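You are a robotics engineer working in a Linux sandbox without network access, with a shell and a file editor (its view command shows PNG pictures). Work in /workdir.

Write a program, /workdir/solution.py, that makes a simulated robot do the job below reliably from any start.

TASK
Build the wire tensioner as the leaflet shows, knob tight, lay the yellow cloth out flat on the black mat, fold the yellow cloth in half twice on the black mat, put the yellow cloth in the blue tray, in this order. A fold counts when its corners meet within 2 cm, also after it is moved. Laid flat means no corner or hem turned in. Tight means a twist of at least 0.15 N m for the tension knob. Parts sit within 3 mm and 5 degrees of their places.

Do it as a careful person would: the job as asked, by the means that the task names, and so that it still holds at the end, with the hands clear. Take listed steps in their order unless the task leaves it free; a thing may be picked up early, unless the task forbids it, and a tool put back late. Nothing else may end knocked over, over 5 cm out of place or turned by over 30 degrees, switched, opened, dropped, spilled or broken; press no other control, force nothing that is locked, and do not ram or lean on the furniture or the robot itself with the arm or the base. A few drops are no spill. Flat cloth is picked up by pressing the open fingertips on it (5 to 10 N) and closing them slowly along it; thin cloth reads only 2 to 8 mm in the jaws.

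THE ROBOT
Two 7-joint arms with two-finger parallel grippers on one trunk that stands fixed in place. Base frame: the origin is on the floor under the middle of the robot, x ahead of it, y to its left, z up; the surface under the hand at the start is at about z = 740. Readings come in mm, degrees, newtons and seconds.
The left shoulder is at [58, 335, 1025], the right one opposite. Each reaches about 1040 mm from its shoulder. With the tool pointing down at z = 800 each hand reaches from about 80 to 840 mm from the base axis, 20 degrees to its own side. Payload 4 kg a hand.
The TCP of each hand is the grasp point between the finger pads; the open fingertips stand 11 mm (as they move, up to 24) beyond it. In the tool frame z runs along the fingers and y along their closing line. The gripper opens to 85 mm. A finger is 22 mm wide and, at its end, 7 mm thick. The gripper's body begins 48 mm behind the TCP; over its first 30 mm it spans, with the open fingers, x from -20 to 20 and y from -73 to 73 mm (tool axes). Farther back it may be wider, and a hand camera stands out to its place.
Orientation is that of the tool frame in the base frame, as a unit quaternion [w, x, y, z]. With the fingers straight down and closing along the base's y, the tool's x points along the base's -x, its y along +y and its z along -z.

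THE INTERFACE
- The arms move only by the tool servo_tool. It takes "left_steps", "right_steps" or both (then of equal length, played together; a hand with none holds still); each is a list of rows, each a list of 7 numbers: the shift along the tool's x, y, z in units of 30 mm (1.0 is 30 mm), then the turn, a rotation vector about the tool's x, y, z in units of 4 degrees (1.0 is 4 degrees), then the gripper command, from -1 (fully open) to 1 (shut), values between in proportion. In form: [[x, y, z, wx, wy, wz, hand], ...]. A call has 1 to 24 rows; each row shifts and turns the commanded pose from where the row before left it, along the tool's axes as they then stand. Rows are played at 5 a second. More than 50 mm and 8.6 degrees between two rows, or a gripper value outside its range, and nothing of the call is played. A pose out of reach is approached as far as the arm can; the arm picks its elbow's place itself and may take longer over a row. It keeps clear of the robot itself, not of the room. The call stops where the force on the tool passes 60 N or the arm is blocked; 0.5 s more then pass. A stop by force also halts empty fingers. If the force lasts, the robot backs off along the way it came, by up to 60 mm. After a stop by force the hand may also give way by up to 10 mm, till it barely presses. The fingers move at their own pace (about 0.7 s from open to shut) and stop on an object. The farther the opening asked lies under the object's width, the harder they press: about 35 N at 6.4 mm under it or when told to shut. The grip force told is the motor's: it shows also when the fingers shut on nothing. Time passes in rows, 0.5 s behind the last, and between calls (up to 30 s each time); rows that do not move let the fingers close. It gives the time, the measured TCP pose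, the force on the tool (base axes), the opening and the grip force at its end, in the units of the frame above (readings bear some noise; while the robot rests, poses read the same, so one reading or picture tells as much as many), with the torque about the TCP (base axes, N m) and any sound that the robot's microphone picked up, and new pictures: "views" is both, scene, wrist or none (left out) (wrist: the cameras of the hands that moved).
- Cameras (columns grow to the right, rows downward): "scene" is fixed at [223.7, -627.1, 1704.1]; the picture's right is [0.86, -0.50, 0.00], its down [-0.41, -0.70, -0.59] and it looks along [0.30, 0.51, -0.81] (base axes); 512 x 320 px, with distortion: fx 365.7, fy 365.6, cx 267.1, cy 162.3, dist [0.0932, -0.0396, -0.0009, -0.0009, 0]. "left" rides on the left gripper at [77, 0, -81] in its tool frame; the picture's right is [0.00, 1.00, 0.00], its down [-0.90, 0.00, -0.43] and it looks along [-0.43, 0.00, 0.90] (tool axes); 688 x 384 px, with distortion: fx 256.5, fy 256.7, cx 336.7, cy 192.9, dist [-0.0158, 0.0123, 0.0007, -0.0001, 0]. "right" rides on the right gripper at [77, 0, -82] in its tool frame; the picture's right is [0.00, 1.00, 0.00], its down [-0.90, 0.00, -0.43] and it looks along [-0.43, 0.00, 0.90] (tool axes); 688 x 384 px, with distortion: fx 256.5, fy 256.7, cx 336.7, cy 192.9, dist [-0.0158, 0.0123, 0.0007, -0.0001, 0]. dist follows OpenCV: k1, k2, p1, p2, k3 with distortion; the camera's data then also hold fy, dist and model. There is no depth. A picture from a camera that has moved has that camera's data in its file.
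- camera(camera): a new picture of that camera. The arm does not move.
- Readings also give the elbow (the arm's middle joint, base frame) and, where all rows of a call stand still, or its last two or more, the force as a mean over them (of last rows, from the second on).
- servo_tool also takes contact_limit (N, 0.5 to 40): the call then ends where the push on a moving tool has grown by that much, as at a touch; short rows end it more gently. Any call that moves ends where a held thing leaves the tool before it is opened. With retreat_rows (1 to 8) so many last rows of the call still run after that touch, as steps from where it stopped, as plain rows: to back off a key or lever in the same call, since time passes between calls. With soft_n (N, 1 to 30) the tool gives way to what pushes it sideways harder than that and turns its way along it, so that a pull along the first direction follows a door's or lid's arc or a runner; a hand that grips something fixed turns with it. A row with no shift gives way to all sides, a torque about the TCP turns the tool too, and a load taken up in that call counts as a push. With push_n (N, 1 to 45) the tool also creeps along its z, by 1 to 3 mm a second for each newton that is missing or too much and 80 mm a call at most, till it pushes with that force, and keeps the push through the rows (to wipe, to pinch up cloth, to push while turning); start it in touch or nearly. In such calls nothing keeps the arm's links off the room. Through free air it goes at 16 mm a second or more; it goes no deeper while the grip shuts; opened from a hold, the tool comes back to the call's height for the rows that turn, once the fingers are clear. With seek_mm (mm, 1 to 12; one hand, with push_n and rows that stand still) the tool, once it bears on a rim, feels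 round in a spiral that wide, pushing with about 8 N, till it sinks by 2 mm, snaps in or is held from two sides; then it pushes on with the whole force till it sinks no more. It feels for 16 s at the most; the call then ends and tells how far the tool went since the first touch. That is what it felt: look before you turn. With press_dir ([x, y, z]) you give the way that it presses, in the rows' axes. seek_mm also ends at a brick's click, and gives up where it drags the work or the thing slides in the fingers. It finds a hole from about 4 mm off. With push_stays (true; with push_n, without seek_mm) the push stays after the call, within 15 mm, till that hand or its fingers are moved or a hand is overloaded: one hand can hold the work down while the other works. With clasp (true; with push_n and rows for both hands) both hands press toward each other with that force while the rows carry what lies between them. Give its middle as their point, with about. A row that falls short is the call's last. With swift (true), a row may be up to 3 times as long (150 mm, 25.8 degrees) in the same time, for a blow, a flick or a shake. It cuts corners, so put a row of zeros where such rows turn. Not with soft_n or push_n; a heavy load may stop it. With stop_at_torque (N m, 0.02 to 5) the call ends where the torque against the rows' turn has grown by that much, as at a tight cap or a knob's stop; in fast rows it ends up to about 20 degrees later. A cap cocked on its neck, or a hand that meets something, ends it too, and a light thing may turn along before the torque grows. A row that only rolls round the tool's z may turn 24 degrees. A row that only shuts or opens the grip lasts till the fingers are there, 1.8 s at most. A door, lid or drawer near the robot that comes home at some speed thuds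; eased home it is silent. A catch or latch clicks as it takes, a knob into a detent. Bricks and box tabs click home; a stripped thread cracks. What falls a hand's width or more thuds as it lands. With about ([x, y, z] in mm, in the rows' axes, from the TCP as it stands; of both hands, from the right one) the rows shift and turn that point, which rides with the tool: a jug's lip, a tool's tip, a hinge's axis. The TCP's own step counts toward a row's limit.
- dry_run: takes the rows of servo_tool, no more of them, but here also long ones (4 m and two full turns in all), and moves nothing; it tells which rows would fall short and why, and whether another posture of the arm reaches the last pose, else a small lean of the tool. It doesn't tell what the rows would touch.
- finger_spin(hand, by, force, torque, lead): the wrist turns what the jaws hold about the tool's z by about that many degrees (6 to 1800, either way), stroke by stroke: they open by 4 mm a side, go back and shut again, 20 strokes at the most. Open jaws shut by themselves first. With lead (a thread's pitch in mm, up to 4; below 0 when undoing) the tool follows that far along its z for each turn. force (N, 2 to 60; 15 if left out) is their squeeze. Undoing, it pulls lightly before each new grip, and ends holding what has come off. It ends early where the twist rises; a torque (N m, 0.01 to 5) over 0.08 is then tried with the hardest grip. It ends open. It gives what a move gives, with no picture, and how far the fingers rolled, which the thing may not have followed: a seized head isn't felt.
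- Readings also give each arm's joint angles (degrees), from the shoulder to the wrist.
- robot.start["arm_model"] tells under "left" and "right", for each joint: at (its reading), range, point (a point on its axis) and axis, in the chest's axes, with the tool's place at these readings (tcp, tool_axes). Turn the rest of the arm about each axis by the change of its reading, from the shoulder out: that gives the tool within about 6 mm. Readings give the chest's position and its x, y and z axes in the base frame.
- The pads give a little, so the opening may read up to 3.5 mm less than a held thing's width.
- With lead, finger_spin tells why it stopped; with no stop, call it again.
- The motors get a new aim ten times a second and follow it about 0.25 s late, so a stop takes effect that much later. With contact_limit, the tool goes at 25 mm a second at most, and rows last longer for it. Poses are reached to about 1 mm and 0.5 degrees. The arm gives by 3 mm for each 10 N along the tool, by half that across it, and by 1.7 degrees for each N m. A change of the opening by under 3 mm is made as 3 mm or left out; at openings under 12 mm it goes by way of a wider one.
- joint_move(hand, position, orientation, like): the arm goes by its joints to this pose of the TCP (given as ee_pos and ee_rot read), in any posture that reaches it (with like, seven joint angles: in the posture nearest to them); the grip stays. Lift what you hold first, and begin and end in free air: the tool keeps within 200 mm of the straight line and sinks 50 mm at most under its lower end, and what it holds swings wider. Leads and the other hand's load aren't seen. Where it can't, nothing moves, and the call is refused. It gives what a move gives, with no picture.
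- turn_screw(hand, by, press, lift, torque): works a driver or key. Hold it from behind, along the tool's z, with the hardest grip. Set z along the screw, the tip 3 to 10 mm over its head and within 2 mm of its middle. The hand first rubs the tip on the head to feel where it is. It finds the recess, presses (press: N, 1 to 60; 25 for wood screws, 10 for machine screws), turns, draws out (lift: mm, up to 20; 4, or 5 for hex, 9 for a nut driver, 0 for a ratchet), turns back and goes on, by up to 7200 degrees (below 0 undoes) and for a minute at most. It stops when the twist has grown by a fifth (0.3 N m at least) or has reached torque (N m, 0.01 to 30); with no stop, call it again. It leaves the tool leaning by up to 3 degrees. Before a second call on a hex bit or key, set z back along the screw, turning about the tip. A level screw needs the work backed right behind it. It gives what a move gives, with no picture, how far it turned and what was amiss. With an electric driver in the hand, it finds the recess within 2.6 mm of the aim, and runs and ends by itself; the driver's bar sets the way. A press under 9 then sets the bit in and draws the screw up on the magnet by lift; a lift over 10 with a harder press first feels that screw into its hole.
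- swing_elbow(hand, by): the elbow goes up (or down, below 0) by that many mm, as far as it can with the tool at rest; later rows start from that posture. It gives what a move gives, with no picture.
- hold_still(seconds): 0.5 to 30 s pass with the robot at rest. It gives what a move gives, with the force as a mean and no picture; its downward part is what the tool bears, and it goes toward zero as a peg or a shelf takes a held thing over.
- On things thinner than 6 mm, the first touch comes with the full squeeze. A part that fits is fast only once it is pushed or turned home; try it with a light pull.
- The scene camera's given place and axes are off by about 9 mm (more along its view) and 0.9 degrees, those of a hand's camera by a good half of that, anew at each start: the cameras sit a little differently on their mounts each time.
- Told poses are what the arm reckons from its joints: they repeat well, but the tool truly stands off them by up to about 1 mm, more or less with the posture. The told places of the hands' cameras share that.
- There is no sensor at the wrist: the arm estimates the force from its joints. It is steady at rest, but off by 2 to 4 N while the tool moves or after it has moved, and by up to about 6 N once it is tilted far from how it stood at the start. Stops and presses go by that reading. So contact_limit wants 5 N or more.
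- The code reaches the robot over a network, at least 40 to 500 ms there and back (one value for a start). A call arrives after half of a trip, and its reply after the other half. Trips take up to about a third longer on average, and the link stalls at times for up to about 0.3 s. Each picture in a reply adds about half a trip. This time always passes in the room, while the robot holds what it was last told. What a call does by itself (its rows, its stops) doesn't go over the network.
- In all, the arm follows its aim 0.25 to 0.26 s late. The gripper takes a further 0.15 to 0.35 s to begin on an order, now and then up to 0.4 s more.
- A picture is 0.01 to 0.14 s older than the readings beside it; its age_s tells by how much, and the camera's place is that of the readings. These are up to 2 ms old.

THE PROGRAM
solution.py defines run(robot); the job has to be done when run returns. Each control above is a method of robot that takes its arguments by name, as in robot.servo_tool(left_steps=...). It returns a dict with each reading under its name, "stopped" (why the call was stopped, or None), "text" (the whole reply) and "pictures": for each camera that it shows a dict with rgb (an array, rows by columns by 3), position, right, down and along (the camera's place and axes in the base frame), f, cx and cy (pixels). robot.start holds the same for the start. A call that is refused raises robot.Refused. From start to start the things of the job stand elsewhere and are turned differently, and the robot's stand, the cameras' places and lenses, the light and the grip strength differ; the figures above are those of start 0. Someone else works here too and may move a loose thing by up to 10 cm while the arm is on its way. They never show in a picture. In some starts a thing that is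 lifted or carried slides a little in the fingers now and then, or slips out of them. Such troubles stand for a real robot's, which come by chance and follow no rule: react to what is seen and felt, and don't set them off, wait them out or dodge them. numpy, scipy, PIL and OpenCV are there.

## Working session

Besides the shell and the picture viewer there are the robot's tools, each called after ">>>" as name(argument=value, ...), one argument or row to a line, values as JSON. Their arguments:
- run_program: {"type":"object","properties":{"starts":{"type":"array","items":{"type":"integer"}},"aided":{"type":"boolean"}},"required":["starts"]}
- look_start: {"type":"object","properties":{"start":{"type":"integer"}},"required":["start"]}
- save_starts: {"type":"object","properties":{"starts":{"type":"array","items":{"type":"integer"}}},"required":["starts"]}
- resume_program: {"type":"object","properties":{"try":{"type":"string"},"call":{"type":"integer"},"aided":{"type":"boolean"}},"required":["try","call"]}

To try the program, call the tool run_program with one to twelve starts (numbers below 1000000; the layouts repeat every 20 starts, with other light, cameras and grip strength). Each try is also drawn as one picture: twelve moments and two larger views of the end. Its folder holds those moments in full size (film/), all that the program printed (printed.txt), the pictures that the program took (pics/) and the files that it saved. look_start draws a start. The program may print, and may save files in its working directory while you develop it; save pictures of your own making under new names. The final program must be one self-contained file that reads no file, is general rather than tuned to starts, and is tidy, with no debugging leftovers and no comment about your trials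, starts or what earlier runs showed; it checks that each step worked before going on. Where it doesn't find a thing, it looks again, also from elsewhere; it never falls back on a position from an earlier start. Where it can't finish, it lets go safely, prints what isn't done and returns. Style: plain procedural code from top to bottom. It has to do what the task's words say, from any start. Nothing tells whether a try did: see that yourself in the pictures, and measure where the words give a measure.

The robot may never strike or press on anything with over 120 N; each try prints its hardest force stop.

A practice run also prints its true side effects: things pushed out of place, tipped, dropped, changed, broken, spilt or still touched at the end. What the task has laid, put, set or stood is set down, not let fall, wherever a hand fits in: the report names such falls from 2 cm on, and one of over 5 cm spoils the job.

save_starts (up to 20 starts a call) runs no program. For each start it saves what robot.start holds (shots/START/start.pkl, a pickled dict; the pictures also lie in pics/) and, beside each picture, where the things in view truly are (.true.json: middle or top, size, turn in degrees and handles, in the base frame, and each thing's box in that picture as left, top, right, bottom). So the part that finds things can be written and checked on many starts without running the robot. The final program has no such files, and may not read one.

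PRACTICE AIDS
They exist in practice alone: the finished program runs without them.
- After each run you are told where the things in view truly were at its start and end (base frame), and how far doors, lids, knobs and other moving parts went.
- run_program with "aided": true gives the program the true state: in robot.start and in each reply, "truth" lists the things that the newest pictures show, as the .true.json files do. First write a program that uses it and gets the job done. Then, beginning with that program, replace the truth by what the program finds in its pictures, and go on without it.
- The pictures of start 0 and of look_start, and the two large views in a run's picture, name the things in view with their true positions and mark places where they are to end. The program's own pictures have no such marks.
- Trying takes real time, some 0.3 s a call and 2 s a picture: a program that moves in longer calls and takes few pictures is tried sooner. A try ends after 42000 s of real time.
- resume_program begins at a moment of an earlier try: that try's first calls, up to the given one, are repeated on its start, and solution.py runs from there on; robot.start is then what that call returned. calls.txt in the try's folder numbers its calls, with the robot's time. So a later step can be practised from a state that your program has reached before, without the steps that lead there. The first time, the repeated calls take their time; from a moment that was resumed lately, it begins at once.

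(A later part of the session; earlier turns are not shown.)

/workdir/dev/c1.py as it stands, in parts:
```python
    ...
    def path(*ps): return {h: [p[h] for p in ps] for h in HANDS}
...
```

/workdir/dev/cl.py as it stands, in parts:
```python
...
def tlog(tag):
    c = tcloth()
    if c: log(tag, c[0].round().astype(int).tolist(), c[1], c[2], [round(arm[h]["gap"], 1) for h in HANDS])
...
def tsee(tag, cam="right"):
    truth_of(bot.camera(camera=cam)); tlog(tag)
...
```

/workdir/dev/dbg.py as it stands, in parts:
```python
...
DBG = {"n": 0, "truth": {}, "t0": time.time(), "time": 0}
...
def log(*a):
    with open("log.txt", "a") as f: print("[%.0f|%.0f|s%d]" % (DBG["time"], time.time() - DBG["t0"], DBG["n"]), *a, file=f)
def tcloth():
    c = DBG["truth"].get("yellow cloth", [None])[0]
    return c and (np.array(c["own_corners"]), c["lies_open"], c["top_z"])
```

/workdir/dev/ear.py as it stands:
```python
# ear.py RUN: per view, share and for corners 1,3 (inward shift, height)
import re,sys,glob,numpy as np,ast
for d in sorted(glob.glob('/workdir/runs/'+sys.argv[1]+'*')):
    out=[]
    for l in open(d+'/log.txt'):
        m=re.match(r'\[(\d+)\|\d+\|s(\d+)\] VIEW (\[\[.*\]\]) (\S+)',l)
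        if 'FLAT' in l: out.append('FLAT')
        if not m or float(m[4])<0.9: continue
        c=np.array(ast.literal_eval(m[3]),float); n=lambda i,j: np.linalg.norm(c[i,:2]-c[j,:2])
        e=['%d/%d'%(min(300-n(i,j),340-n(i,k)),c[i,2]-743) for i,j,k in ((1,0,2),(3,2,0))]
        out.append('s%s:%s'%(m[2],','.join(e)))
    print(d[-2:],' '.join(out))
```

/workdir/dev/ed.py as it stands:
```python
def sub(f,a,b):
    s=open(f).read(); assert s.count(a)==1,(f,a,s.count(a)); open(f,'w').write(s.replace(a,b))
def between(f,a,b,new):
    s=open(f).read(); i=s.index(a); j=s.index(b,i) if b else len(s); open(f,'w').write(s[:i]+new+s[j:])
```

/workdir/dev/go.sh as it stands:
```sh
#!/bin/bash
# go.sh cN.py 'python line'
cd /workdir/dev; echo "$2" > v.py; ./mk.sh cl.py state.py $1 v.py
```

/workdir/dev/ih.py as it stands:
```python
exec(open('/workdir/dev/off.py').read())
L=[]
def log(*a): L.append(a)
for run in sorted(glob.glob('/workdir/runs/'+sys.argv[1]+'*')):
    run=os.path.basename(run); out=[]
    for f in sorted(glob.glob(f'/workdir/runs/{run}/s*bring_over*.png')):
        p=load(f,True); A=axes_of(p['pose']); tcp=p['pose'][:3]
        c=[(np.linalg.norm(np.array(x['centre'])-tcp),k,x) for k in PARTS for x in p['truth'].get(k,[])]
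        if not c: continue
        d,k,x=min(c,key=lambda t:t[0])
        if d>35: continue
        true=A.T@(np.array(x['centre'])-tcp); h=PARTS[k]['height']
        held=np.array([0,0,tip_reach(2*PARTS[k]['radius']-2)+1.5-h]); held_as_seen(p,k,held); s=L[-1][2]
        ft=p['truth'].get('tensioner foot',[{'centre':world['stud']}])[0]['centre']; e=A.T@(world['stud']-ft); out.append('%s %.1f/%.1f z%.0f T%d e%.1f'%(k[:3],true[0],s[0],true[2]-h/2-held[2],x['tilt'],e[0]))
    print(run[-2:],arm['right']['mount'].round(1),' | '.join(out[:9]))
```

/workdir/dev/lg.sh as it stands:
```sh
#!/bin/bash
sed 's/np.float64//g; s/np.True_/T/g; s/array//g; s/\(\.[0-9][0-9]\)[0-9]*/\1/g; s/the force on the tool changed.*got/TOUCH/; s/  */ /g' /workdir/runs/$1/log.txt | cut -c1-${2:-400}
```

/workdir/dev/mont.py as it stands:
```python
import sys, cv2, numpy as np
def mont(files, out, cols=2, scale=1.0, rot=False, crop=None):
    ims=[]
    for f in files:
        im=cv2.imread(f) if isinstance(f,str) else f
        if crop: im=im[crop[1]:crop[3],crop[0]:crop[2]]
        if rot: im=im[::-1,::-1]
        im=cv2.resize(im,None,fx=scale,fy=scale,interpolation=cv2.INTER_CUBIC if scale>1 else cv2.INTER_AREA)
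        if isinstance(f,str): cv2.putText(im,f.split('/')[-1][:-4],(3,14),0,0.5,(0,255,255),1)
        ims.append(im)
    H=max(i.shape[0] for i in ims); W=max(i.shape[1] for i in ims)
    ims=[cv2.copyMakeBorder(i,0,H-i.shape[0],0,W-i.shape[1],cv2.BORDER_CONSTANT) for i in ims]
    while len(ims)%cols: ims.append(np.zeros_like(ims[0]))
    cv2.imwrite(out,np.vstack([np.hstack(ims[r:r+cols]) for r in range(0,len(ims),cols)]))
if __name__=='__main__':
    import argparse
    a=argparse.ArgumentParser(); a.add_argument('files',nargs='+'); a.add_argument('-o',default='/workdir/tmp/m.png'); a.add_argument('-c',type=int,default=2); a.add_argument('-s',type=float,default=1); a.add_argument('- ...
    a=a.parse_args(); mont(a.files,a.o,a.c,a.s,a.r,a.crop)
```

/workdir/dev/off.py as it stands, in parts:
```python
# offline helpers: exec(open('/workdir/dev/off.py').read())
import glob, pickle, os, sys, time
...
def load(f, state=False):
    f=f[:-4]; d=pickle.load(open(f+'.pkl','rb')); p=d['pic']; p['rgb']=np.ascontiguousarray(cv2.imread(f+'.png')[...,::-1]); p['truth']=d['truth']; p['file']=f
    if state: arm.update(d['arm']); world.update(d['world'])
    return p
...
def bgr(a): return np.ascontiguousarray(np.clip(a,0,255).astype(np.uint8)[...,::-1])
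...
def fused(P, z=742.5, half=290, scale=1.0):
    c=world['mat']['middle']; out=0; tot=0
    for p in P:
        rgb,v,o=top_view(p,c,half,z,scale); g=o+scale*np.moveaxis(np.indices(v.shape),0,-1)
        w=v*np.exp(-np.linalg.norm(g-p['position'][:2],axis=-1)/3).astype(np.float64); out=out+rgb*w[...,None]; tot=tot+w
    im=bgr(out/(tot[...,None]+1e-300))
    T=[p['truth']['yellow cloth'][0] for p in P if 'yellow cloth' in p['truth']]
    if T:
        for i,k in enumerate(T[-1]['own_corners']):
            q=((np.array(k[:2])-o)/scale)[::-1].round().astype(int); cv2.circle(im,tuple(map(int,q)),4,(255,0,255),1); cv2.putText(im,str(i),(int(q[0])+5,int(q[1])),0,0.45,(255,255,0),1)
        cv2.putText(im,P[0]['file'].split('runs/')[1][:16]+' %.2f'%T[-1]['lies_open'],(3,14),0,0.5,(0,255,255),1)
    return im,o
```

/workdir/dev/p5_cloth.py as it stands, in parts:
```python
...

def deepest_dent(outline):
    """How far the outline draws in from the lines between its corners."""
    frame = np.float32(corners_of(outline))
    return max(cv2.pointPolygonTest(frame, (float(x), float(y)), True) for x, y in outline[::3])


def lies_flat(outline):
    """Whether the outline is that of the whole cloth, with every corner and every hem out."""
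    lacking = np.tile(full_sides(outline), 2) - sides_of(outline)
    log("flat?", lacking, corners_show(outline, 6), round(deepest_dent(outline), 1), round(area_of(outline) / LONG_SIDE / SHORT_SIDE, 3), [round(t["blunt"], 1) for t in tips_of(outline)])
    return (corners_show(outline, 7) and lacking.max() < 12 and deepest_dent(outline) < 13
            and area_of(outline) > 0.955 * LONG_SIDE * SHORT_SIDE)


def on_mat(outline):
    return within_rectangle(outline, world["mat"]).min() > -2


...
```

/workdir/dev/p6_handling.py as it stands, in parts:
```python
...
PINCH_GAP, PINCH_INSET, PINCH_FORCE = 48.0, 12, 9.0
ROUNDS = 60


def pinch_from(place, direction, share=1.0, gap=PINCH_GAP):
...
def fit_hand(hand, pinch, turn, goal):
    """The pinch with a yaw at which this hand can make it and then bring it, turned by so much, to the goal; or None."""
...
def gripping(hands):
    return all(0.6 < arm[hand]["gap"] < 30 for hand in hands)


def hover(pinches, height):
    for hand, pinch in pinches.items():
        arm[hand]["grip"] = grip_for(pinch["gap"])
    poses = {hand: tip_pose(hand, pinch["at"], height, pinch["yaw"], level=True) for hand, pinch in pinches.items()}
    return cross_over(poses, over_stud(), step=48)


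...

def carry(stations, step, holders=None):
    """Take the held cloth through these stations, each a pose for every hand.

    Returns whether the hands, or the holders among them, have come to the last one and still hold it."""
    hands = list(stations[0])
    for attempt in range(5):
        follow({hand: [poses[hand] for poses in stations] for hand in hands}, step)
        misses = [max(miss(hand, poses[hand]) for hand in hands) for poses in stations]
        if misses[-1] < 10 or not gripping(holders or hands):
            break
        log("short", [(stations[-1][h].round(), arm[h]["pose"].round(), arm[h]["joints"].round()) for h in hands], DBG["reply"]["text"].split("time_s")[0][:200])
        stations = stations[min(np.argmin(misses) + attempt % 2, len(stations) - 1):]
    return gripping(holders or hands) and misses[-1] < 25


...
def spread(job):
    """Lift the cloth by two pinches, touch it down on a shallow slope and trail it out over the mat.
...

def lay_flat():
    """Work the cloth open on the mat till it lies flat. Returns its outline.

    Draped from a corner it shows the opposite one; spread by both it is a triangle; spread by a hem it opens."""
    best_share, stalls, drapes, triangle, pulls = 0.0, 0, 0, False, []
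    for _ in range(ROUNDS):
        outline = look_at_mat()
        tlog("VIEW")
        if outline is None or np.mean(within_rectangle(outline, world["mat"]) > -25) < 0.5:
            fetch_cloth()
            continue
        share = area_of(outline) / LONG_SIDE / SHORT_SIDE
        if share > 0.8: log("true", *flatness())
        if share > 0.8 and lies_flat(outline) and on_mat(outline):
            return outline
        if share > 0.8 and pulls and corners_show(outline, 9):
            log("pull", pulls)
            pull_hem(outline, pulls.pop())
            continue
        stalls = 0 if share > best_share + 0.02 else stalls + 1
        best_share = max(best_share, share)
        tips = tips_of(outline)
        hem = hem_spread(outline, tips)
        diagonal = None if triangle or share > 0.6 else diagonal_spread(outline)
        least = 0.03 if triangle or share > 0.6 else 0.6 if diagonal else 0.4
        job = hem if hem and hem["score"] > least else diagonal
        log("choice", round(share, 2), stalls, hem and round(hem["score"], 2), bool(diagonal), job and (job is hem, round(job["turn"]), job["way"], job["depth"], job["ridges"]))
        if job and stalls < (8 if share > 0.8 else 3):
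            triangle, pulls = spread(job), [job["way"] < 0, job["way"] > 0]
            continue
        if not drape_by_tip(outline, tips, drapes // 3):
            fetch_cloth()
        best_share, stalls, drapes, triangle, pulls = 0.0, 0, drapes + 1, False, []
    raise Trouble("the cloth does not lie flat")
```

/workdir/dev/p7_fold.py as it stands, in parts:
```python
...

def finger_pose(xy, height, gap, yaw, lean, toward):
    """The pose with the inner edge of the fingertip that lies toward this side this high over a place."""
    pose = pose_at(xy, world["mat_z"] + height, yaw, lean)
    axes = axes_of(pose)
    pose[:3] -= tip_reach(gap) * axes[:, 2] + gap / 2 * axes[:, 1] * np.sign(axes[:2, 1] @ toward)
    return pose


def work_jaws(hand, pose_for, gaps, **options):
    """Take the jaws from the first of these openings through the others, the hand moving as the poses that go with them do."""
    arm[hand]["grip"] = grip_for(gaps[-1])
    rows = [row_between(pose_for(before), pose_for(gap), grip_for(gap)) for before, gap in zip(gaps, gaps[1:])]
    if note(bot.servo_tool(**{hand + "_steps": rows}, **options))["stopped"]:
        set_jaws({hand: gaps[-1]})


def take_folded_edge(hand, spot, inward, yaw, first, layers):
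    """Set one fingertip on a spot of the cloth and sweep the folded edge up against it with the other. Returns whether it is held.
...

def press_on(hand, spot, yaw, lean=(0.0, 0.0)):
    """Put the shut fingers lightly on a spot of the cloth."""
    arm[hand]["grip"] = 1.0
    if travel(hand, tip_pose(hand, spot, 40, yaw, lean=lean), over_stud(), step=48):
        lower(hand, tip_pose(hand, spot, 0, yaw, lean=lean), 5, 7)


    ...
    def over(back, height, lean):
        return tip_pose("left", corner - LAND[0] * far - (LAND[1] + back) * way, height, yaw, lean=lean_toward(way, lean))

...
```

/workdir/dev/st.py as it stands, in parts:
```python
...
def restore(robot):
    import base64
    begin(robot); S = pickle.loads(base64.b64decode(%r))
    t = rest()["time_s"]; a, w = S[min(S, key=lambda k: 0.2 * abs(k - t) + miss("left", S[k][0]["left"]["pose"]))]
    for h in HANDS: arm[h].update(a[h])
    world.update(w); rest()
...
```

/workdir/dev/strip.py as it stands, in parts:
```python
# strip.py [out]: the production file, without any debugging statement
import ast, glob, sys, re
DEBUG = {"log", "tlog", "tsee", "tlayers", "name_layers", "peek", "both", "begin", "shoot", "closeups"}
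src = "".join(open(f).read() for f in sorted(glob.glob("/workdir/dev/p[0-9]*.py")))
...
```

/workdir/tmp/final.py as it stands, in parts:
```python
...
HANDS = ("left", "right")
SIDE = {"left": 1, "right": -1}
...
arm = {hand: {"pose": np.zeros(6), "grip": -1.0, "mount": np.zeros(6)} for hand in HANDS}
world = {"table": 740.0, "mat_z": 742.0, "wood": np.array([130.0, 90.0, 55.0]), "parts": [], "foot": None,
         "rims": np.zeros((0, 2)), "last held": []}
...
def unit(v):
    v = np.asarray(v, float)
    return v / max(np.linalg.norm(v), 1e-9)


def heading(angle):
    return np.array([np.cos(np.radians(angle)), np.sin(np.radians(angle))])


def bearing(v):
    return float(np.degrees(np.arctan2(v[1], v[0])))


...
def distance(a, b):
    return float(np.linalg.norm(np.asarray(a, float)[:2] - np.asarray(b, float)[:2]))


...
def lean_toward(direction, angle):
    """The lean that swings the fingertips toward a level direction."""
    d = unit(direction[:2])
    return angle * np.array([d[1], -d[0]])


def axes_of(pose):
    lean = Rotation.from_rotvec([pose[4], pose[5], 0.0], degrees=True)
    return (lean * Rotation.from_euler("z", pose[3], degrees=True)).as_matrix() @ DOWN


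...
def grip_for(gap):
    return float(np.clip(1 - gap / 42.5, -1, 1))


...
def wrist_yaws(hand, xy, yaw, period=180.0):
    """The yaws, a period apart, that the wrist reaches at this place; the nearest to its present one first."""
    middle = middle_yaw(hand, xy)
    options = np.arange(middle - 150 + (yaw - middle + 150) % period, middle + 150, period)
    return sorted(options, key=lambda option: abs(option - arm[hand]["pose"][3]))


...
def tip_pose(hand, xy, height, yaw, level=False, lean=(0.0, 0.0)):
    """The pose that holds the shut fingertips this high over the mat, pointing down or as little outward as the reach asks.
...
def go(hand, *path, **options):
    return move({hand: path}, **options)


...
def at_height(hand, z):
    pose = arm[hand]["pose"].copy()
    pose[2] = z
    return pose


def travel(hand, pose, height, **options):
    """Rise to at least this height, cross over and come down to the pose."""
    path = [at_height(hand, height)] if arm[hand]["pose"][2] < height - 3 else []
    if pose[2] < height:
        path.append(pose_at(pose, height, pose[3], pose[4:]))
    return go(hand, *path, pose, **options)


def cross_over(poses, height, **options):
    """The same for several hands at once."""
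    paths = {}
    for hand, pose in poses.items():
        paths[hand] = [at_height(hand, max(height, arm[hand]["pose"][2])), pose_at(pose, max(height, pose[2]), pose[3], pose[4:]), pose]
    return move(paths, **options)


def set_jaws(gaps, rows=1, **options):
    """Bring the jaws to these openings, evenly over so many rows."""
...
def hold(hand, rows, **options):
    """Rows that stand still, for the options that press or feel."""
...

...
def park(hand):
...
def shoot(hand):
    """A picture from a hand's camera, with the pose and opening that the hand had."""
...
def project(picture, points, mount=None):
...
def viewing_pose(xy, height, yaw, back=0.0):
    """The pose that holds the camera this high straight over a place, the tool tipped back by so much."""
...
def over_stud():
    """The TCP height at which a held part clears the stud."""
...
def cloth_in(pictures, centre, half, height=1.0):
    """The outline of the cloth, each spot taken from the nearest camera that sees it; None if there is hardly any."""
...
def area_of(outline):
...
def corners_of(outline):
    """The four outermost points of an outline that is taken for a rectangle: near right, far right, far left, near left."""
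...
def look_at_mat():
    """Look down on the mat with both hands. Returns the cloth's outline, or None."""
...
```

View /workdir/tmp/m.png

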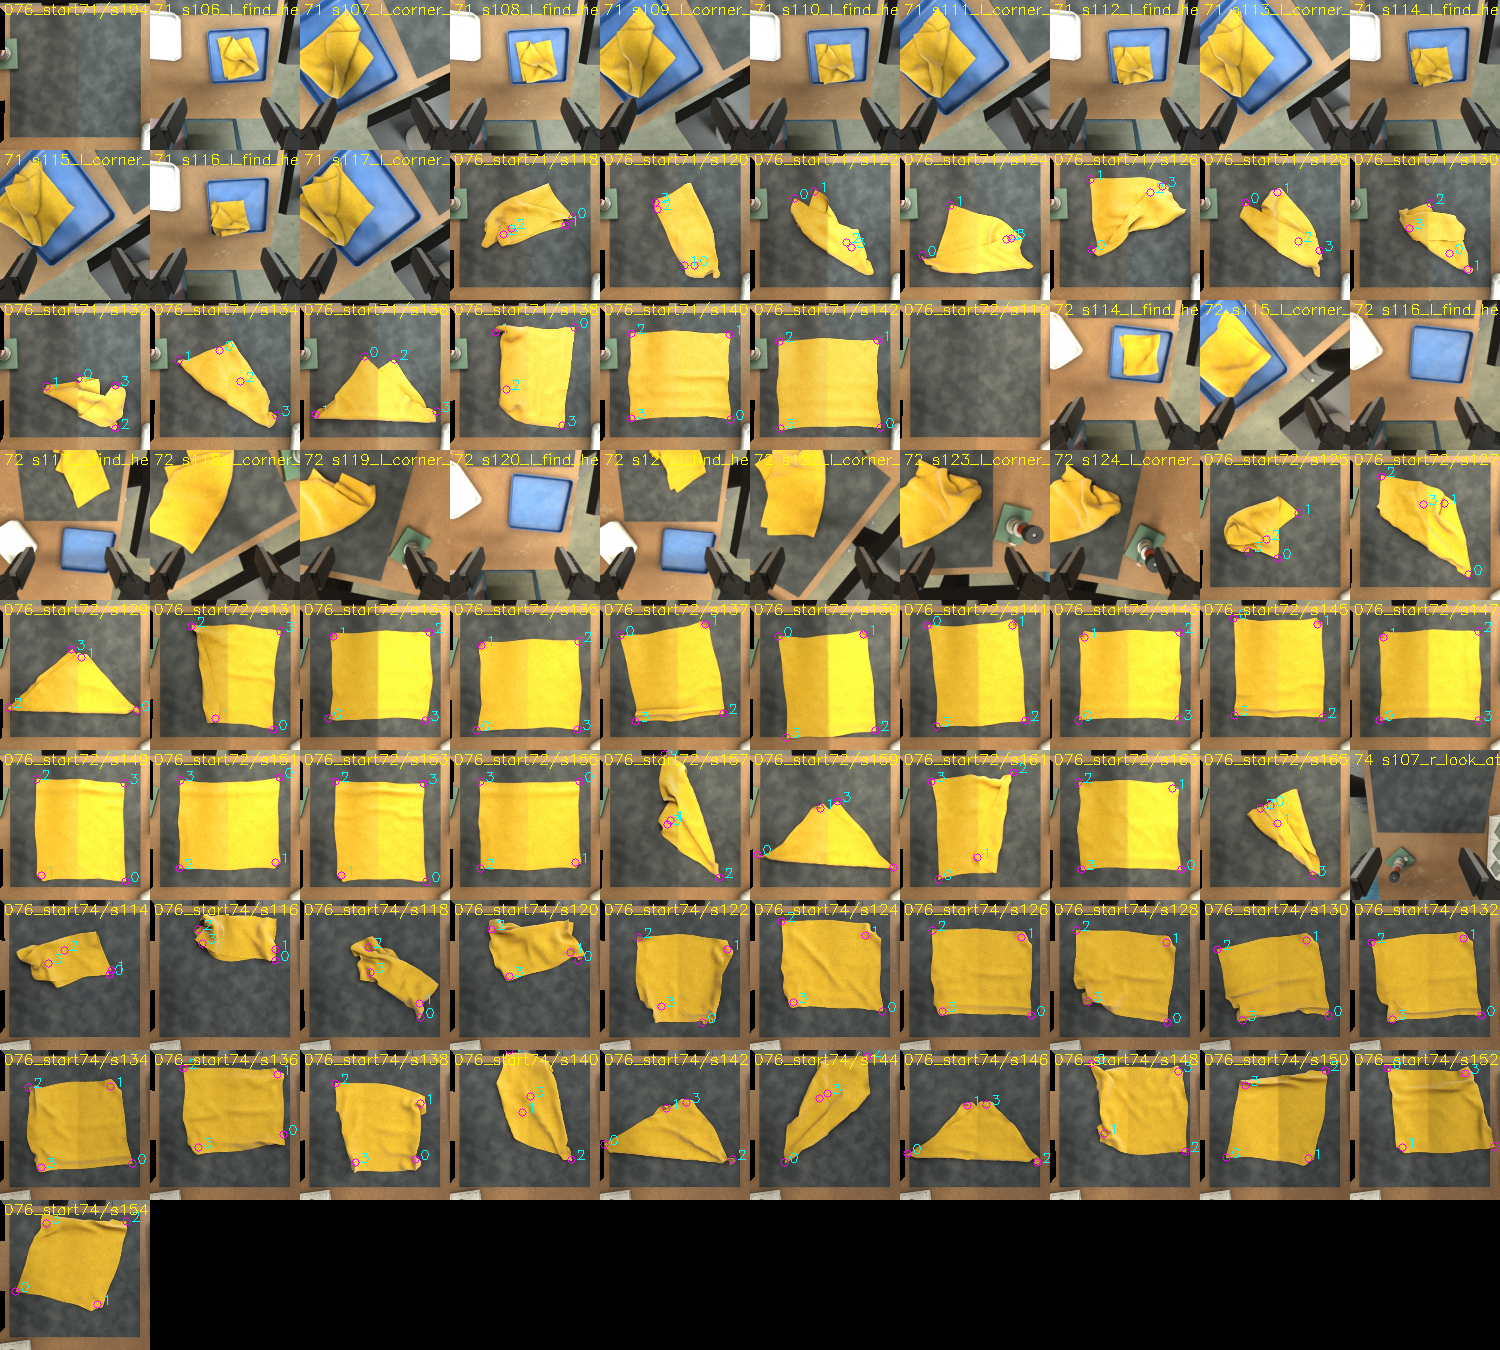

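```bash
cd /workdir/dev; cat st.py
grep -n "camera" ../runs/076_start70/calls.txt | sed -n '61,66p'; grep -c "" ../runs/076_start70/calls.txt; ./lg.sh 076_start70 130 | grep "s6[24]\]"
```

```text
# st.py RUN sNNN [RUN sNNN ...]: states for resume_program, chosen by the robot's time
import sys,glob,pickle,base64
S={}
for run,s in zip(sys.argv[1::2],sys.argv[2::2]):
    f=glob.glob(f'/workdir/runs/{run}/{s}*.pkl')[0]; d=pickle.load(open(f,'rb'))
    S[d['time']]=(d['arm'],d['world'])
    L=[l.split() for l in open(f'/workdir/runs/{run}/calls.txt') if l[0].isdigit()]
    print(run,d['time'],[l[:3] for l in L if abs(float(l[1])-d['time'])<0.7])
open('/workdir/dev/state.py','w').write('''
def restore(robot):
    import base64
    begin(robot); S = pickle.loads(base64.b64decode(%r))
    t = rest()["time_s"]; a, w = S[min(S, key=lambda k: 0.2 * abs(k - t) + miss("left", S[k][0]["left"]["pose"]))]
    for h in HANDS: arm[h].update(a[h])
    world.update(w); rest()
'''%base64.b64encode(pickle.dumps(S)))
323:323 583.0 s camera
324:324 583.3 s camera
329:329 596.0 s camera
330:330 596.3 s camera
341:341 633.3 s camera
342:342 633.6 s camera
523
[583|988|s62] VIEW [[718, 281, 743], [687, -7, 743], [390, -25, 744], [390, 261, 743]] 0.97 757.0 [85.2, 85.2]
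[583|988|s62] true open 0.97 top 15 short [10, 42, 14, 11]
[583|988|s62] flat? [26.6 1.1 9.6 15.4] True 9.7 0.95 [(0.7), (4.1), (3.5), (2.5)]
[583|988|s62] pull [T, np.False_]
[596|1008|s64] VIEW [[688, 275, 743], [670, -7, 743], [348, -34, 743], [348, 267, 743]] 1.0 751.0 [85.2, 84.8]
[596|1008|s64] true open 1.00 top 9 short [17, 17, -1, 0]
[596|1008|s64] flat? [14.7 1.4 -0.9 -1. ] False 8.4 0.99 [(2.0), (1.3), (3.5), (2.5)]
[596|1008|s64] choice 0.99 0 0.86 False (True, 88, (-1.0), 300.0, True)
[607|1021|s64] pinched [('left', 2.4, ([674., 218., 768., 170., -0., -0.])), ('right', 2.8, ([ 352., 210., 768., -182., 1., -0.]))
```

```bash
cd /workdir/dev; python3 st.py 076_start70 s064 076_start68 s072 076_start74 s127 076_start72 s136 076_start71 s066 068_start62 $(ls ../runs/068_start62 | grep r_look_at_mat.pkl | head -1 | cut -c1-4) | cut -c1-200
cat > c36.py <<'EOF'
def corner_shape(outline, near):
    for first in (24, 16):
        index = np.linalg.norm(outline - near, axis=1).argmin()
        hems = [outline.take(index + way * np.arange(first, first + 45), 0, mode="wrap") for way in (1, -1)]
        sides = [unit(hem[22:].mean(0) - hem[:22].mean(0)) for hem in hems]
        run = np.linalg.lstsq(np.column_stack([sides[0], -sides[1]]), hems[1].mean(0) - hems[0].mean(0), rcond=None)[0]
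        near, outward = hems[0].mean(0) + run[0] * sides[0], -unit(sides[0] + sides[1])
    blunt = ((near - outline.take(index + np.arange(-20, 21), 0, mode="wrap")) @ outward).min()
    return near - blunt * outward, outward, blunt
def tear(tag, cam):
    shoot(cam, tag); c = tcloth()[0][DBG["k"]]; e, o = DBG["edge"]; h = DBG["hand"]
    tip = arm[h]["pose"][:3] + 24.3 * axes_of(arm[h]["pose"])[:, 2]; f = lambda p: [round((p[:2] - e) @ o), round((p[:2] - e) @ heading(bearing(o) + 90)), round(p[2] - 742)]
    log(tag, "corner", f(c), "tip", f(tip), arm[h]["gap"])
def view_corner(hand, corner, outward):
    arm[hand]["grip"] = -1.0
    travel(hand, viewing_pose(corner + 40 * outward, world["table"] + 250, 90 * SIDE[hand], 25), over_stud(), step=48, within=15)
    r = corner_shape(cloth_in([shoot(hand)], corner, 110), corner); log("corner", *r); return r
def watch(hand, spot, way):
    arm[hand]["grip"] = -1.0
    travel(hand, viewing_pose(spot + 170 * heading(way), world["table"] + 170, way, 68), over_stud(), step=48, within=15)
def skim(hand, spot, way, yaw, first, height):
    def pose_for(gap, h=height): return finger_pose(spot, h, gap, yaw, (0, 0), way)
    arm[hand]["grip"] = grip_for(first)
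    travel(hand, pose_for(first, 35), arm[hand]["pose"][2]); go(hand, pose_for(first), step=8, within=0.8)
    work_jaws(hand, pose_for, list(np.linspace(first, 0, 12)) + [0, 0])
def setup(k):
    outline = cloth_in([shoot(h) for h in HANDS], world["mat"]["middle"], 330); c = corners_of(outline); t = tcloth()[0][k]
    j = int(np.argmin([distance(t, q) for q in c])); hand = HANDS[j < 2]; other = HANDS[hand == "left"]; park(other)
    edge, out, blunt = view_corner(hand, c[j], unit(c[j] - c[j - 2])); DBG.update(k=k, edge=(edge, out), hand=hand)
    watch(other, edge - 40 * out, bearing(out) + 90 * np.sign(heading(bearing(out) + 90)[1]) * SIDE[other] if j in (0, 3) else 110 * SIDE[other])
    return hand, other, edge, out, wrist_yaws(hand, edge, bearing(out) + 90)[0]
def under(k, depth=22, over=110, low=4):
    hand, other, edge, out, yaw = setup(k); tear("start", other)
    skim(hand, edge + 2 * out, out, yaw, 36, 3.5); tear("skim", hand)
    set_jaws({hand: 40})
    take_folded_edge(hand, edge - depth * out, -out, yaw, depth + 14, 1); tear("swept", other)
    at = lambda back, h: tip_pose(hand, edge - back * out, h, yaw)
    go(hand, at(depth + 15, 30), at(0.6 * over, 36), at(over, 8), step=10); tear("in", other)
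    work_jaws(hand, lambda g: finger_pose(edge, 0, g, yaw, (0, 0), out), [0, 15, 30, 45, 45]); tear("open", other); shoot(hand, "open")
    go(hand, at_height(hand, arm[hand]["pose"][2] + 35), step=10); tear("up", other); shoot(hand, "up")
    skim(hand, edge - (over + depth + 2) * out, -out, yaw, 40, 5); tear("ear", other); shoot(hand, "ear")
    go(hand, at(over, 35), at(0.5 * over, 45), at(8, 20), at(0, low), step=10); tear("back", other); shoot(hand, "back")
    work_jaws(hand, lambda g: finger_pose(edge, 0, g, yaw, (0, 0), -out), [0, 15, 30, 30]); go(hand, at_height(hand, arm[hand]["pose"][2] + 35), step=10); tear("end", other)
    view_corner(hand, edge, out)
def run(robot):
    restore(robot); log("V", V); exec(V)
EOF
./go.sh c36.py 'V = "under(1)"'
```

```text
076_start70 595.8 [['328', '595.8', 's'], ['329', '596.0', 's'], ['330', '596.3', 's']]
076_start68 632.5 [['367', '632.5', 's'], ['368', '632.5', 's'], ['369', '632.6', 's']]
076_start74 1079.7 [['549', '1079.7', 's'], ['550', '1079.8', 's'], ['551', '1080.0', 's']]
076_start72 1301.0 [['615', '1301.0', 's'], ['616', '1301.3', 's']]
076_start71 653.7 [['352', '653.7', 's'], ['353', '654.0', 's'], ['354', '654.4', 's']]
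068_start62 283.0 [['132', '283.0', 's'], ['133', '283.1', 's'], ['134', '283.3', 's']]
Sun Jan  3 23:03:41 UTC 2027
```

>>> resume_program(
  try="076_start70",
  call=330,
  aided=true,
)

```text
start 70: the program ran to its end; ended at 655 s after 43 calls; force stops 0; side effects: none; picture: runs/077_start70/film.png
truly, at the start (base frame, mm): tensioner foot middle [468.0, -150.0, 793.0], turned -10.0 degrees; pressure disc middle [525.0, -419.0, 744.0], turned -177.0 degrees; felt pad middle [356.0, -339.0, 745.0], turned 144.0 degrees; felt pad middle [588.0, -216.0, 745.0], turned 177.0 degrees; pressure disc middle [494.0, -319.0, 744.0], turned 139.0 degrees; buffer sleeve middle [736.0, -186.0, 751.0], turned -16.0 degrees; thrust collar middle [748.0, -394.0, 744.0], turned -44.0 degrees; tension knob middle [676.0, -169.0, 748.0], turned -130.0 degrees; yellow cloth middle [824.0, 419.0, 760.0], its own corners [[891.0, 464.0, 781.0], [793.0, 523.0, 745.0], [732.0, 382.0, 776.0], [835.0, 326.0, 745.0]], 24% lying open; black mat top [545.0, 100.0, 742.0], turned -90.0 degrees; tray top [477.0, 448.0, 744.0], turned -89.0 degrees; blue tray middle [477.0, 448.0, 752.0], turned -89.0 degrees
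truly, at the end (base frame, mm): tensioner foot middle [468.0, -149.0, 793.0], turned -11.0 degrees; pressure disc middle [468.0, -149.0, 795.0], turned -158.0 degrees; felt pad middle [468.0, -149.0, 786.0], turned 153.0 degrees; felt pad middle [468.0, -148.0, 776.0], turned 176.0 degrees; pressure disc middle [468.0, -148.0, 767.0], turned 151.0 degrees; buffer sleeve middle [468.0, -150.0, 810.0], turned -15.0 degrees; thrust collar middle [468.0, -150.0, 826.0], turned -34.0 degrees; tension knob middle [468.0, -150.0, 838.0], turned -163.0 degrees; yellow cloth middle [514.0, 117.0, 743.0], its own corners [[688.0, 275.0, 743.0], [685.0, -22.0, 743.0], [351.0, -35.0, 743.0], [348.0, 266.0, 743.0]], 100% lying open; black mat top [545.0, 100.0, 742.0], turned -90.0 degrees; tray top [477.0, 448.0, 744.0], turned -89.0 degrees; tensioner leaflet middle [939.0, -312.0, 873.0], turned -92.0 degrees; blue tray middle [477.0, 448.0, 752.0], turned -89.0 degrees; white tub middle [823.0, 420.0, 760.0], turned -114.0 degrees
```

```bash
cd /workdir/dev; ./lg.sh 077_start70 120; cat > zk.py <<'EOF'
# zk.py RUN k cols half zoom [names]: crops round true corner k
exec(open('/workdir/dev/off.py').read())
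ims=[]; k=int(sys.argv[2]); H=int(sys.argv[4]); Z=float(sys.argv[5])
for f in sorted(glob.glob(f'/workdir/runs/{sys.argv[1]}*/s[0-9]*.png')):
    if '_run' in f or '_setup' in f or sys.argv[6:] and not any(o in os.path.basename(f) for o in sys.argv[6:]): continue
    p=load(f,True)
    if 'yellow cloth' not in p['truth']: continue
    q=project(p,np.array(p['truth']['yellow cloth'][0]['own_corners'][k])); m=np.clip(q,0,(687,383))
    im=bgr(cv2.resize(cv2.getRectSubPix(p['rgb'],(2*H,2*H),tuple(map(float,m))),None,fx=Z,fy=Z,interpolation=cv2.INTER_CUBIC))
    cv2.circle(im,tuple(int(v) for v in (q-m+H)*Z),2,(255,0,255),-1); cv2.putText(im,os.path.basename(f)[1:-4],(3,14),0,0.45,(0,255,255),1); ims.append(im)
mont(ims,'/workdir/tmp/m.png',int(sys.argv[3]))
EOF
python3 zk.py 077 1 8 42 2.2
```

```text
[599|1076|s0] V under(1)
[604|1079|s3] corner [679.5 -13.9] [ 0.8 -0.7] 16.11
[607|1082|s4] start corner [-12, -1, 1] tip [58, -32, 120] 84.8
[616|1090|s5] skim corner [-12, -1, 1] tip [1, 0, 4] 0.0
[626|1105|s5] edge 2.4
[626|1107|s7] swept corner [-19, -1, 1] tip [-20, 1, 1] 2.4
[630|1118|s8] in corner [-110, -3, 8] tip [-111, 0, 8] 2.4
[632|1122|s9] open corner [-122, -4, 13] tip [-133, 0, 6] 44.8
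[634|1124|s11] up corner [-122, -4, 13] tip [-133, 1, 40] 44.8
[643|1137|s13] ear corner [-134, -4, 13] tip [-134, 0, 4] 1.6
[648|1148|s15] back corner [-1, -4, 14] tip [-1, 0, 5] 1.6
[651|1152|s17] end corner [9, -2, 1] tip [14, 0, 39] 30.4
[655|1154|s18] corner [684.4 -21.5] [ 0.7 -0.7] 5.43
```

View /workdir/tmp/m.png

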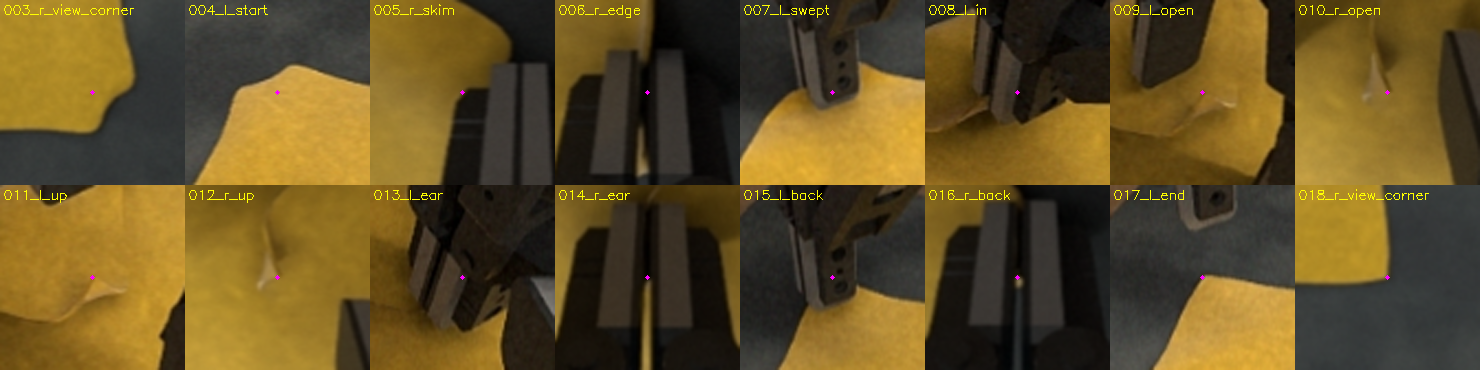

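```bash
cd /workdir/dev
cat > oc.py <<'EOF'
# cache of outlines from look_at_mat
exec(open('/workdir/dev/off.py').read())
C=pickle.load(open('outl.pkl','rb')) if os.path.exists('outl.pkl') else {}
for r in sys.argv[1:]:
  for d in sorted(glob.glob(f'/workdir/runs/{r}_*')):
    F=sorted(glob.glob(d+'/s*look_at_mat.png'))
    for a,b in zip(F[::2],F[1::2]):
        if b in C: continue
        P=[load(a,True),load(b,True)]; T=[p['truth']['yellow cloth'][0] for p in P if 'yellow cloth' in p['truth']]
        C[b]=(cloth_in(P,world['mat']['middle'],330),T[-1] if T else None)
pickle.dump(C,open('outl.pkl','wb')); print(len(C))
EOF
time python3 oc.py 076 048 047; python3 - <<'EOF'
exec(open('/workdir/dev/off.py').read())
import matplotlib; matplotlib.use('Agg'); import matplotlib.pyplot as plt
C=pickle.load(open('outl.pkl','rb'))
def corner_shape(outline, near, firsts=(24,16), n=22):
    for first in firsts:
        index = np.linalg.norm(outline - near, axis=1).argmin()
        hems = [outline.take(index + way * np.arange(first, first + 2*n), 0, mode="wrap") for way in (1, -1)]
        sides = [unit(hem[n:].mean(0) - hem[:n].mean(0)) for hem in hems]
        run = np.linalg.lstsq(np.column_stack([sides[0], -sides[1]]), hems[1].mean(0) - hems[0].mean(0), rcond=None)[0]
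        near, outward = hems[0].mean(0) + run[0] * sides[0], -unit(sides[0] + sides[1])
    return ((near - outline.take(index + np.arange(-20, 21), 0, mode="wrap")) @ outward).min()
def width(outline,c,k,d=5):
    out=-unit(unit(c[k-1]-c[k])+unit(c[(k+1)%4]-c[k])); q=outline[np.linalg.norm(outline-c[k],axis=1)<70]; u=q@out; v=q@heading(bearing(out)+90)
    return np.ptp(v[u>u.max()-d])/2-d
R=[]
for f,(o,T) in C.items():
    if o is None or T is None or area_of(o)<0.88*340*300: continue
    c=corners_of(o); t=np.array(T['own_corners'])
    for k in range(4):
        j=np.argmin([distance(c[k],q) for q in t]); dep=cv2.pointPolygonTest(np.float32(o),tuple(map(float,t[j,:2])),True)
        R.append((dep,t[j,2]-743,corner_shape(o,c[k]),width(o,c,k,5),width(o,c,k,9),j%2))
R=np.array(R); fig,ax=plt.subplots(1,3,figsize=(14,4))
for a,i,n in zip(ax,(2,3,4),('lines','w5','w9')):
    a.scatter(R[:,0],R[:,i],c=np.clip(R[:,1],0,12),s=8,cmap='jet'); a.set_xlim(-4,30); a.set_ylim(-5,30); a.set_title(n); a.grid()
plt.tight_layout(); plt.savefig('/workdir/tmp/m.png',dpi=80)
EOF
```

```text
415
real	1m8.576s
user	0m57.002s
sys	0m13.179s
Traceback (most recent call last):
  File "<stdin>", line 2, in <module>
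ModuleNotFoundError: No module named 'matplotlib'
```

View /workdir/tmp/m.png

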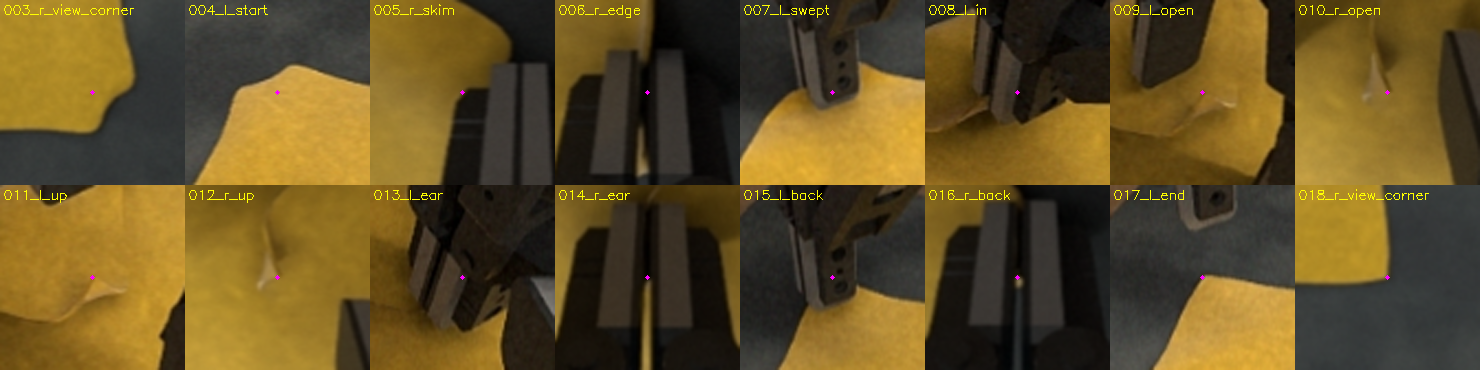

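```bash
cd /workdir/dev; cat > t1.py <<'EOF'
exec(open('/workdir/dev/off.py').read())
C=pickle.load(open('outl.pkl','rb'))
def corner_shape(outline, near, firsts=(24,16), n=22):
    for first in firsts:
        index = np.linalg.norm(outline - near, axis=1).argmin()
        hems = [outline.take(index + way * np.arange(first, first + 2*n), 0, mode="wrap") for way in (1, -1)]
        sides = [unit(hem[n:].mean(0) - hem[:n].mean(0)) for hem in hems]
        run = np.linalg.lstsq(np.column_stack([sides[0], -sides[1]]), hems[1].mean(0) - hems[0].mean(0), rcond=None)[0]
        near, outward = hems[0].mean(0) + run[0] * sides[0], -unit(sides[0] + sides[1])
    return ((near - outline.take(index + np.arange(-20, 21), 0, mode="wrap")) @ outward).min()
def width(outline,c,k,d=5):
    out=-unit(unit(c[k-1]-c[k])+unit(c[(k+1)%4]-c[k])); q=outline[np.linalg.norm(outline-c[k],axis=1)<70]; u=q@out; v=q@heading(bearing(out)+90)
    return np.ptp(v[u>u.max()-d])/2-d
R=[]
for f,(o,T) in C.items():
    if o is None or T is None or area_of(o)<0.9*340*300: continue
    c=corners_of(o); t=np.array(T['own_corners'])
    for k in range(4):
        j=np.argmin([distance(c[k],q) for q in t]); dep=cv2.pointPolygonTest(np.float32(o),tuple(map(float,t[j,:2])),True)
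        R.append((dep,t[j,2]-743,corner_shape(o,c[k]),width(o,c,k,5),width(o,c,k,9),j%2))
R=np.array(R); np.set_printoptions(precision=1)
for name,m in (('even flat',(R[:,5]==0)&(R[:,0]<4)),('odd flat',(R[:,5]==1)&(R[:,0]<2)&(R[:,1]<3)),('odd up3-7',(R[:,5]==1)&(R[:,0]<5)&(R[:,1]>=3)&(R[:,1]<8)),('odd up8+',(R[:,5]==1)&(R[:,0]<6)&(R[:,1]>=8)),('down 2-6',(R[:,5]==1)&(R[:,0]>=2)&(R[:,0]<6)&(R[:,1]<3)),('under 6-16',(R[:,0]>=6)&(R[:,0]<16)&(R[:,1]<3)),('top 6-16',(R[:,0]>=6)&(R[:,0]<16)&(R[:,1]>=3)),('16-30',(R[:,0]>=16)&(R[:,0]<30)),('30+',R[:,0]>=30)):
    print('%-11s'%name,m.sum(),'odd',R[m,5].sum(),*[np.percentile(R[m,i],[0,5,50,95,100]) for i in (2,3,4)])
EOF
python3 t1.py
```

```text
even flat   306 odd 0.0 [-0.9  1.9  4.7  8.6 20.1] [-0.2  0.8  1.9  3.6  4.7] [-2.   0.1  1.8  4.4  5.8]
odd flat    184 odd 184.0 [-0.2  2.9  5.5  8.5 36.9] [ 1.3  1.4  2.4  3.8 11.3] [ 0.2  1.3  2.6  4.5 11.4]
odd up3-7   29 odd 29.0 [-1.9  0.8  5.8  9.5 11.2] [0.3 0.6 2.8 3.7 4.1] [0.1 0.1 3.1 4.6 5.5]
odd up8+    11 odd 11.0 [ 1.   1.2  7.8 10.9 11.1] [0.7 0.9 3.7 8.3 8.5] [0.4 0.4 4.2 8.9 9.5]
down 2-6    13 odd 13.0 [-8.5 -2.3  5.   7.7  7.7] [0.7 1.4 2.4 5.3 7.4] [-1.3  0.7  2.4  6.5  7.2]
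under 6-16  47 odd 44.0 [-2.8  1.3 16.2 18.7 20.3] [ 1.8  3.2 13.1 15.9 16.1] [ 1.6  3.1 12.5 15.7 16.6]
top 6-16    17 odd 17.0 [ 2.4  5.8 14.3 18.3 18.3] [ 2.3  2.8  9.5 14.8 15.5] [ 2.7  3.  10.1 13.6 13.6]
16-30       12 odd 12.0 [-3.1 -2.8 -0.8  9.3  9.4] [ 1.8  2.3  6.  11.9 13.6] [ 1.6  2.4 11.5 22.2 24.2]
30+         2 odd 2.0 [0.2 0.3 0.8 1.2 1.3] [ 4.1  4.9 12.2 19.5 20.3] [ 4.6  5.9 17.6 29.2 30.5]
```

```bash
cd /workdir/dev; python3 - <<'EOF'
import sys; sys.path.insert(0,'/workdir/dev')
from ed import sub
sub('p5_cloth.py','''def deepest_dent(outline):''','''def outward_at(corners, k):
    return -unit(unit(corners[k - 1] - corners[k]) + unit(corners[k - 3] - corners[k]))


def corner_end(outline, near, outward):
    """The middle of the outline's end in this direction near a place, and how much of a square corner is missing there."""
    away = np.linalg.norm(outline - near, axis=1)
    points, side = outline[away < away.min() + 60], heading(bearing(outward) + 90)
    reach = (points @ outward).max()
    across = points[points @ outward > reach - 7] @ side
    return reach * outward + (across.min() + across.max()) / 2 * side, np.ptp(across) / 2 - 7


def deepest_dent(outline):''')
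s=open('p7_fold.py').read()
a=s.index('def finger_pose('); b=s.index('def press_on(')
moved=s[a:b]; open('p7_fold.py','w').write(s[:a]+s[b:])
sub('p6_handling.py','def carry(stations', moved+'def carry(stations')
sub('p6_handling.py','''def lay_flat():''','''def is_ear(missing):
    return 6.5 < missing < 30


def ears_of(outline):
    """Look at each corner from just outside it. Returns those that are turned in: hand, place, outward direction, depth."""
    corners, ears = corners_of(outline), []
    for pair in ((2, 1), (3, 0)):
        for hand in HANDS:
            arm[hand]["grip"] = -1.0
        cross_over({hand: viewing_pose(corners[k] + 40 * outward_at(corners, k), world["table"] + 260, 90 * SIDE[hand], 20)
                    for hand, k in zip(HANDS, pair)}, over_stud(), step=48, within=15)
        for hand, k in zip(HANDS, pair):
            seen, outward = cloth_in([shoot(hand)], corners[k], 110), outward_at(corners, k)
            end, missing = corner_end(outline if seen is None else seen, corners[k], outward)
            tear("corner", k, end, outward, missing)
            if is_ear(missing):
                ears.append((hand, end - max(12 - missing, 0) * outward, outward, max(missing, 12)))
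    return ears


def nip_ear(hand, spot, yaw, height):
    """Shut the jaws just clear of the cloth, on a tip that stands up from it. Returns whether they hold a single layer."""
    arm[hand]["grip"] = grip_for(56)
    go(hand, tip_pose(hand, spot, 40, yaw, level=True))
    go(hand, tip_pose(hand, spot, height, yaw, level=True), step=8, within=0.8)
    set_jaws({hand: 0}, 12)
    hold(hand, 2)
    log("nip", arm[hand]["gap"])
    return 0.6 < arm[hand]["gap"] < 2.1


def bend_back(hand, hinge, outward, depth):
    """Straighten a corner's tip that stays turned in, by bending it as far the other way.

    A tip that lies underneath is first brought to the top by turning the whole corner over."""
    pinch = fit_hand(hand, {"at": hinge, "line": bearing(outward), "gap": 56}, 0, hinge - 135 * outward)
    park(HANDS[hand == "left"])
    if pinch is None or not hover({hand: pinch}, 40):
        log("no room for ear")
        return
    yaw = pinch["yaw"]

    def along(*stations):
        return carry([{hand: tip_pose(hand, hinge - back * outward, height, yaw, lean=lean_toward(outward, lean))}
                      for back, height, lean in stations], 10)

    def let_fall(toward):
        work_jaws(hand, lambda gap: finger_pose(hinge, 0, gap, yaw, arm[hand]["pose"][4:], -toward), [0, 15, 30, 45, 45])
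        go(hand, at_height(hand, arm[hand]["pose"][2] + 35), step=10)

    if nip_ear(hand, hinge, yaw, 3.5):
        along((10, 25, 0), (45, 42, 0), (85, 20, 0), (92, EAR[0], 0))
        tsee("over", hand)
        along((80, 28, 0), (45, 42, -10), EAR[1])
    else:
        set_jaws({hand: 56})
        if take_folded_edge(hand, hinge - (depth + 10) * outward, -outward, yaw, depth + 24, 1):
            along((depth + 25, 30, 0), (depth + 54, 36, 0), (depth + 98, 8, 0))
            let_fall(-outward)
            if nip_ear(hand, hinge - (2 * depth + 109) * outward, yaw, 5) or gripping([hand]):
                along((110, 35, 0), (55, 45, 0), (8, 20, 0), (0, 4, 0))
    let_fall(outward)


def lay_flat():''')
sub('p6_handling.py','''        if share > 0.8 and lies_flat(outline) and on_mat(outline):
            return outline
''','''        ears = ears_of(outline) if share > 0.87 and bends < 3 and shows_ears(outline, share) else []
        for ear in ears:
            bend_back(*ear)
        if ears:
            bends, pulls = bends + 1, pulls or [False, True]
            continue
        if share > 0.8 and lies_flat(outline) and on_mat(outline):
            return outline
'''.replace('shows_ears(outline, share)','(lies_flat(outline) or shows_ear(outline))'))
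sub('p6_handling.py','''def ears_of(outline):''','''def shows_ear(outline):
    corners = corners_of(outline)
    return any(is_ear(corner_end(outline, corners[k], outward_at(corners, k))[1]) for k in range(4))


def ears_of(outline):''')
sub('p6_handling.py','best_share, stalls, drapes, triangle, pulls = 0.0, 0, 0, False, []','best_share, stalls, drapes, bends, triangle, pulls = 0.0, 0, 0, 0, False, []')
sub('p6_handling.py','triangle, pulls = spread(job), [job["way"] < 0, job["way"] > 0]','triangle, bends, pulls = spread(job), 0, [job["way"] < 0, job["way"] > 0]')
sub('p6_handling.py','ROUNDS = 60\n','ROUNDS = 60\nEAR = 6, (16, 28, -25)\n')
sub('strip.py','"closeups"}','"closeups", "tear"}')
open('cl.py','a').write('''def tear(tag, k, end, outward, missing):
    if not tcloth(): return log(tag, k, round(missing, 1))
    t = tcloth()[0]; j = int(np.argmin([distance(end, q) for q in t]))
    if j % 2 or missing > 5: log(tag, k, "own", j, "missing %.1f in %.0f z %.0f" % (missing, (end - t[j, :2]) @ outward, t[j, 2] - 743))
''')
EOF
cat > c37.py <<'EOF'
def make_ear(k, depth=13):
    outline = look_at_mat(); c = corners_of(outline); out = outward_at(c, k); hand = HANDS[k < 2]; park(HANDS[hand == "left"]); end = corner_end(outline, c[k], out)[0]
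    yaw = wrist_yaws(hand, end, bearing(out) + 90)[0]
    log(take_folded_edge(hand, end - depth * out, -out, yaw, depth + 14, 0))
    work_jaws(hand, lambda g: finger_pose(end, 0.1 * g, g, yaw, (0, 0), out), [0, 15, 30, 30])
    go(hand, finger_pose(end - (depth + 8) * out, 3.5, 30, yaw, (0, 0), out), step=4); hold(hand, 4, push_n=4); tsee("made", hand)
def cure():
    for ear in ears_of(look_at_mat()): bend_back(*ear)
    o = look_at_mat(); tlog("VIEW"); lies_flat(o); ears_of(o)
def run(robot):
    restore(robot); log("V", V); exec(V, globals())
EOF
./go.sh c37.py 'V = "make_ear(3); cure(); make_ear(1); cure()"'
```

```text
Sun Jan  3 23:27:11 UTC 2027
```

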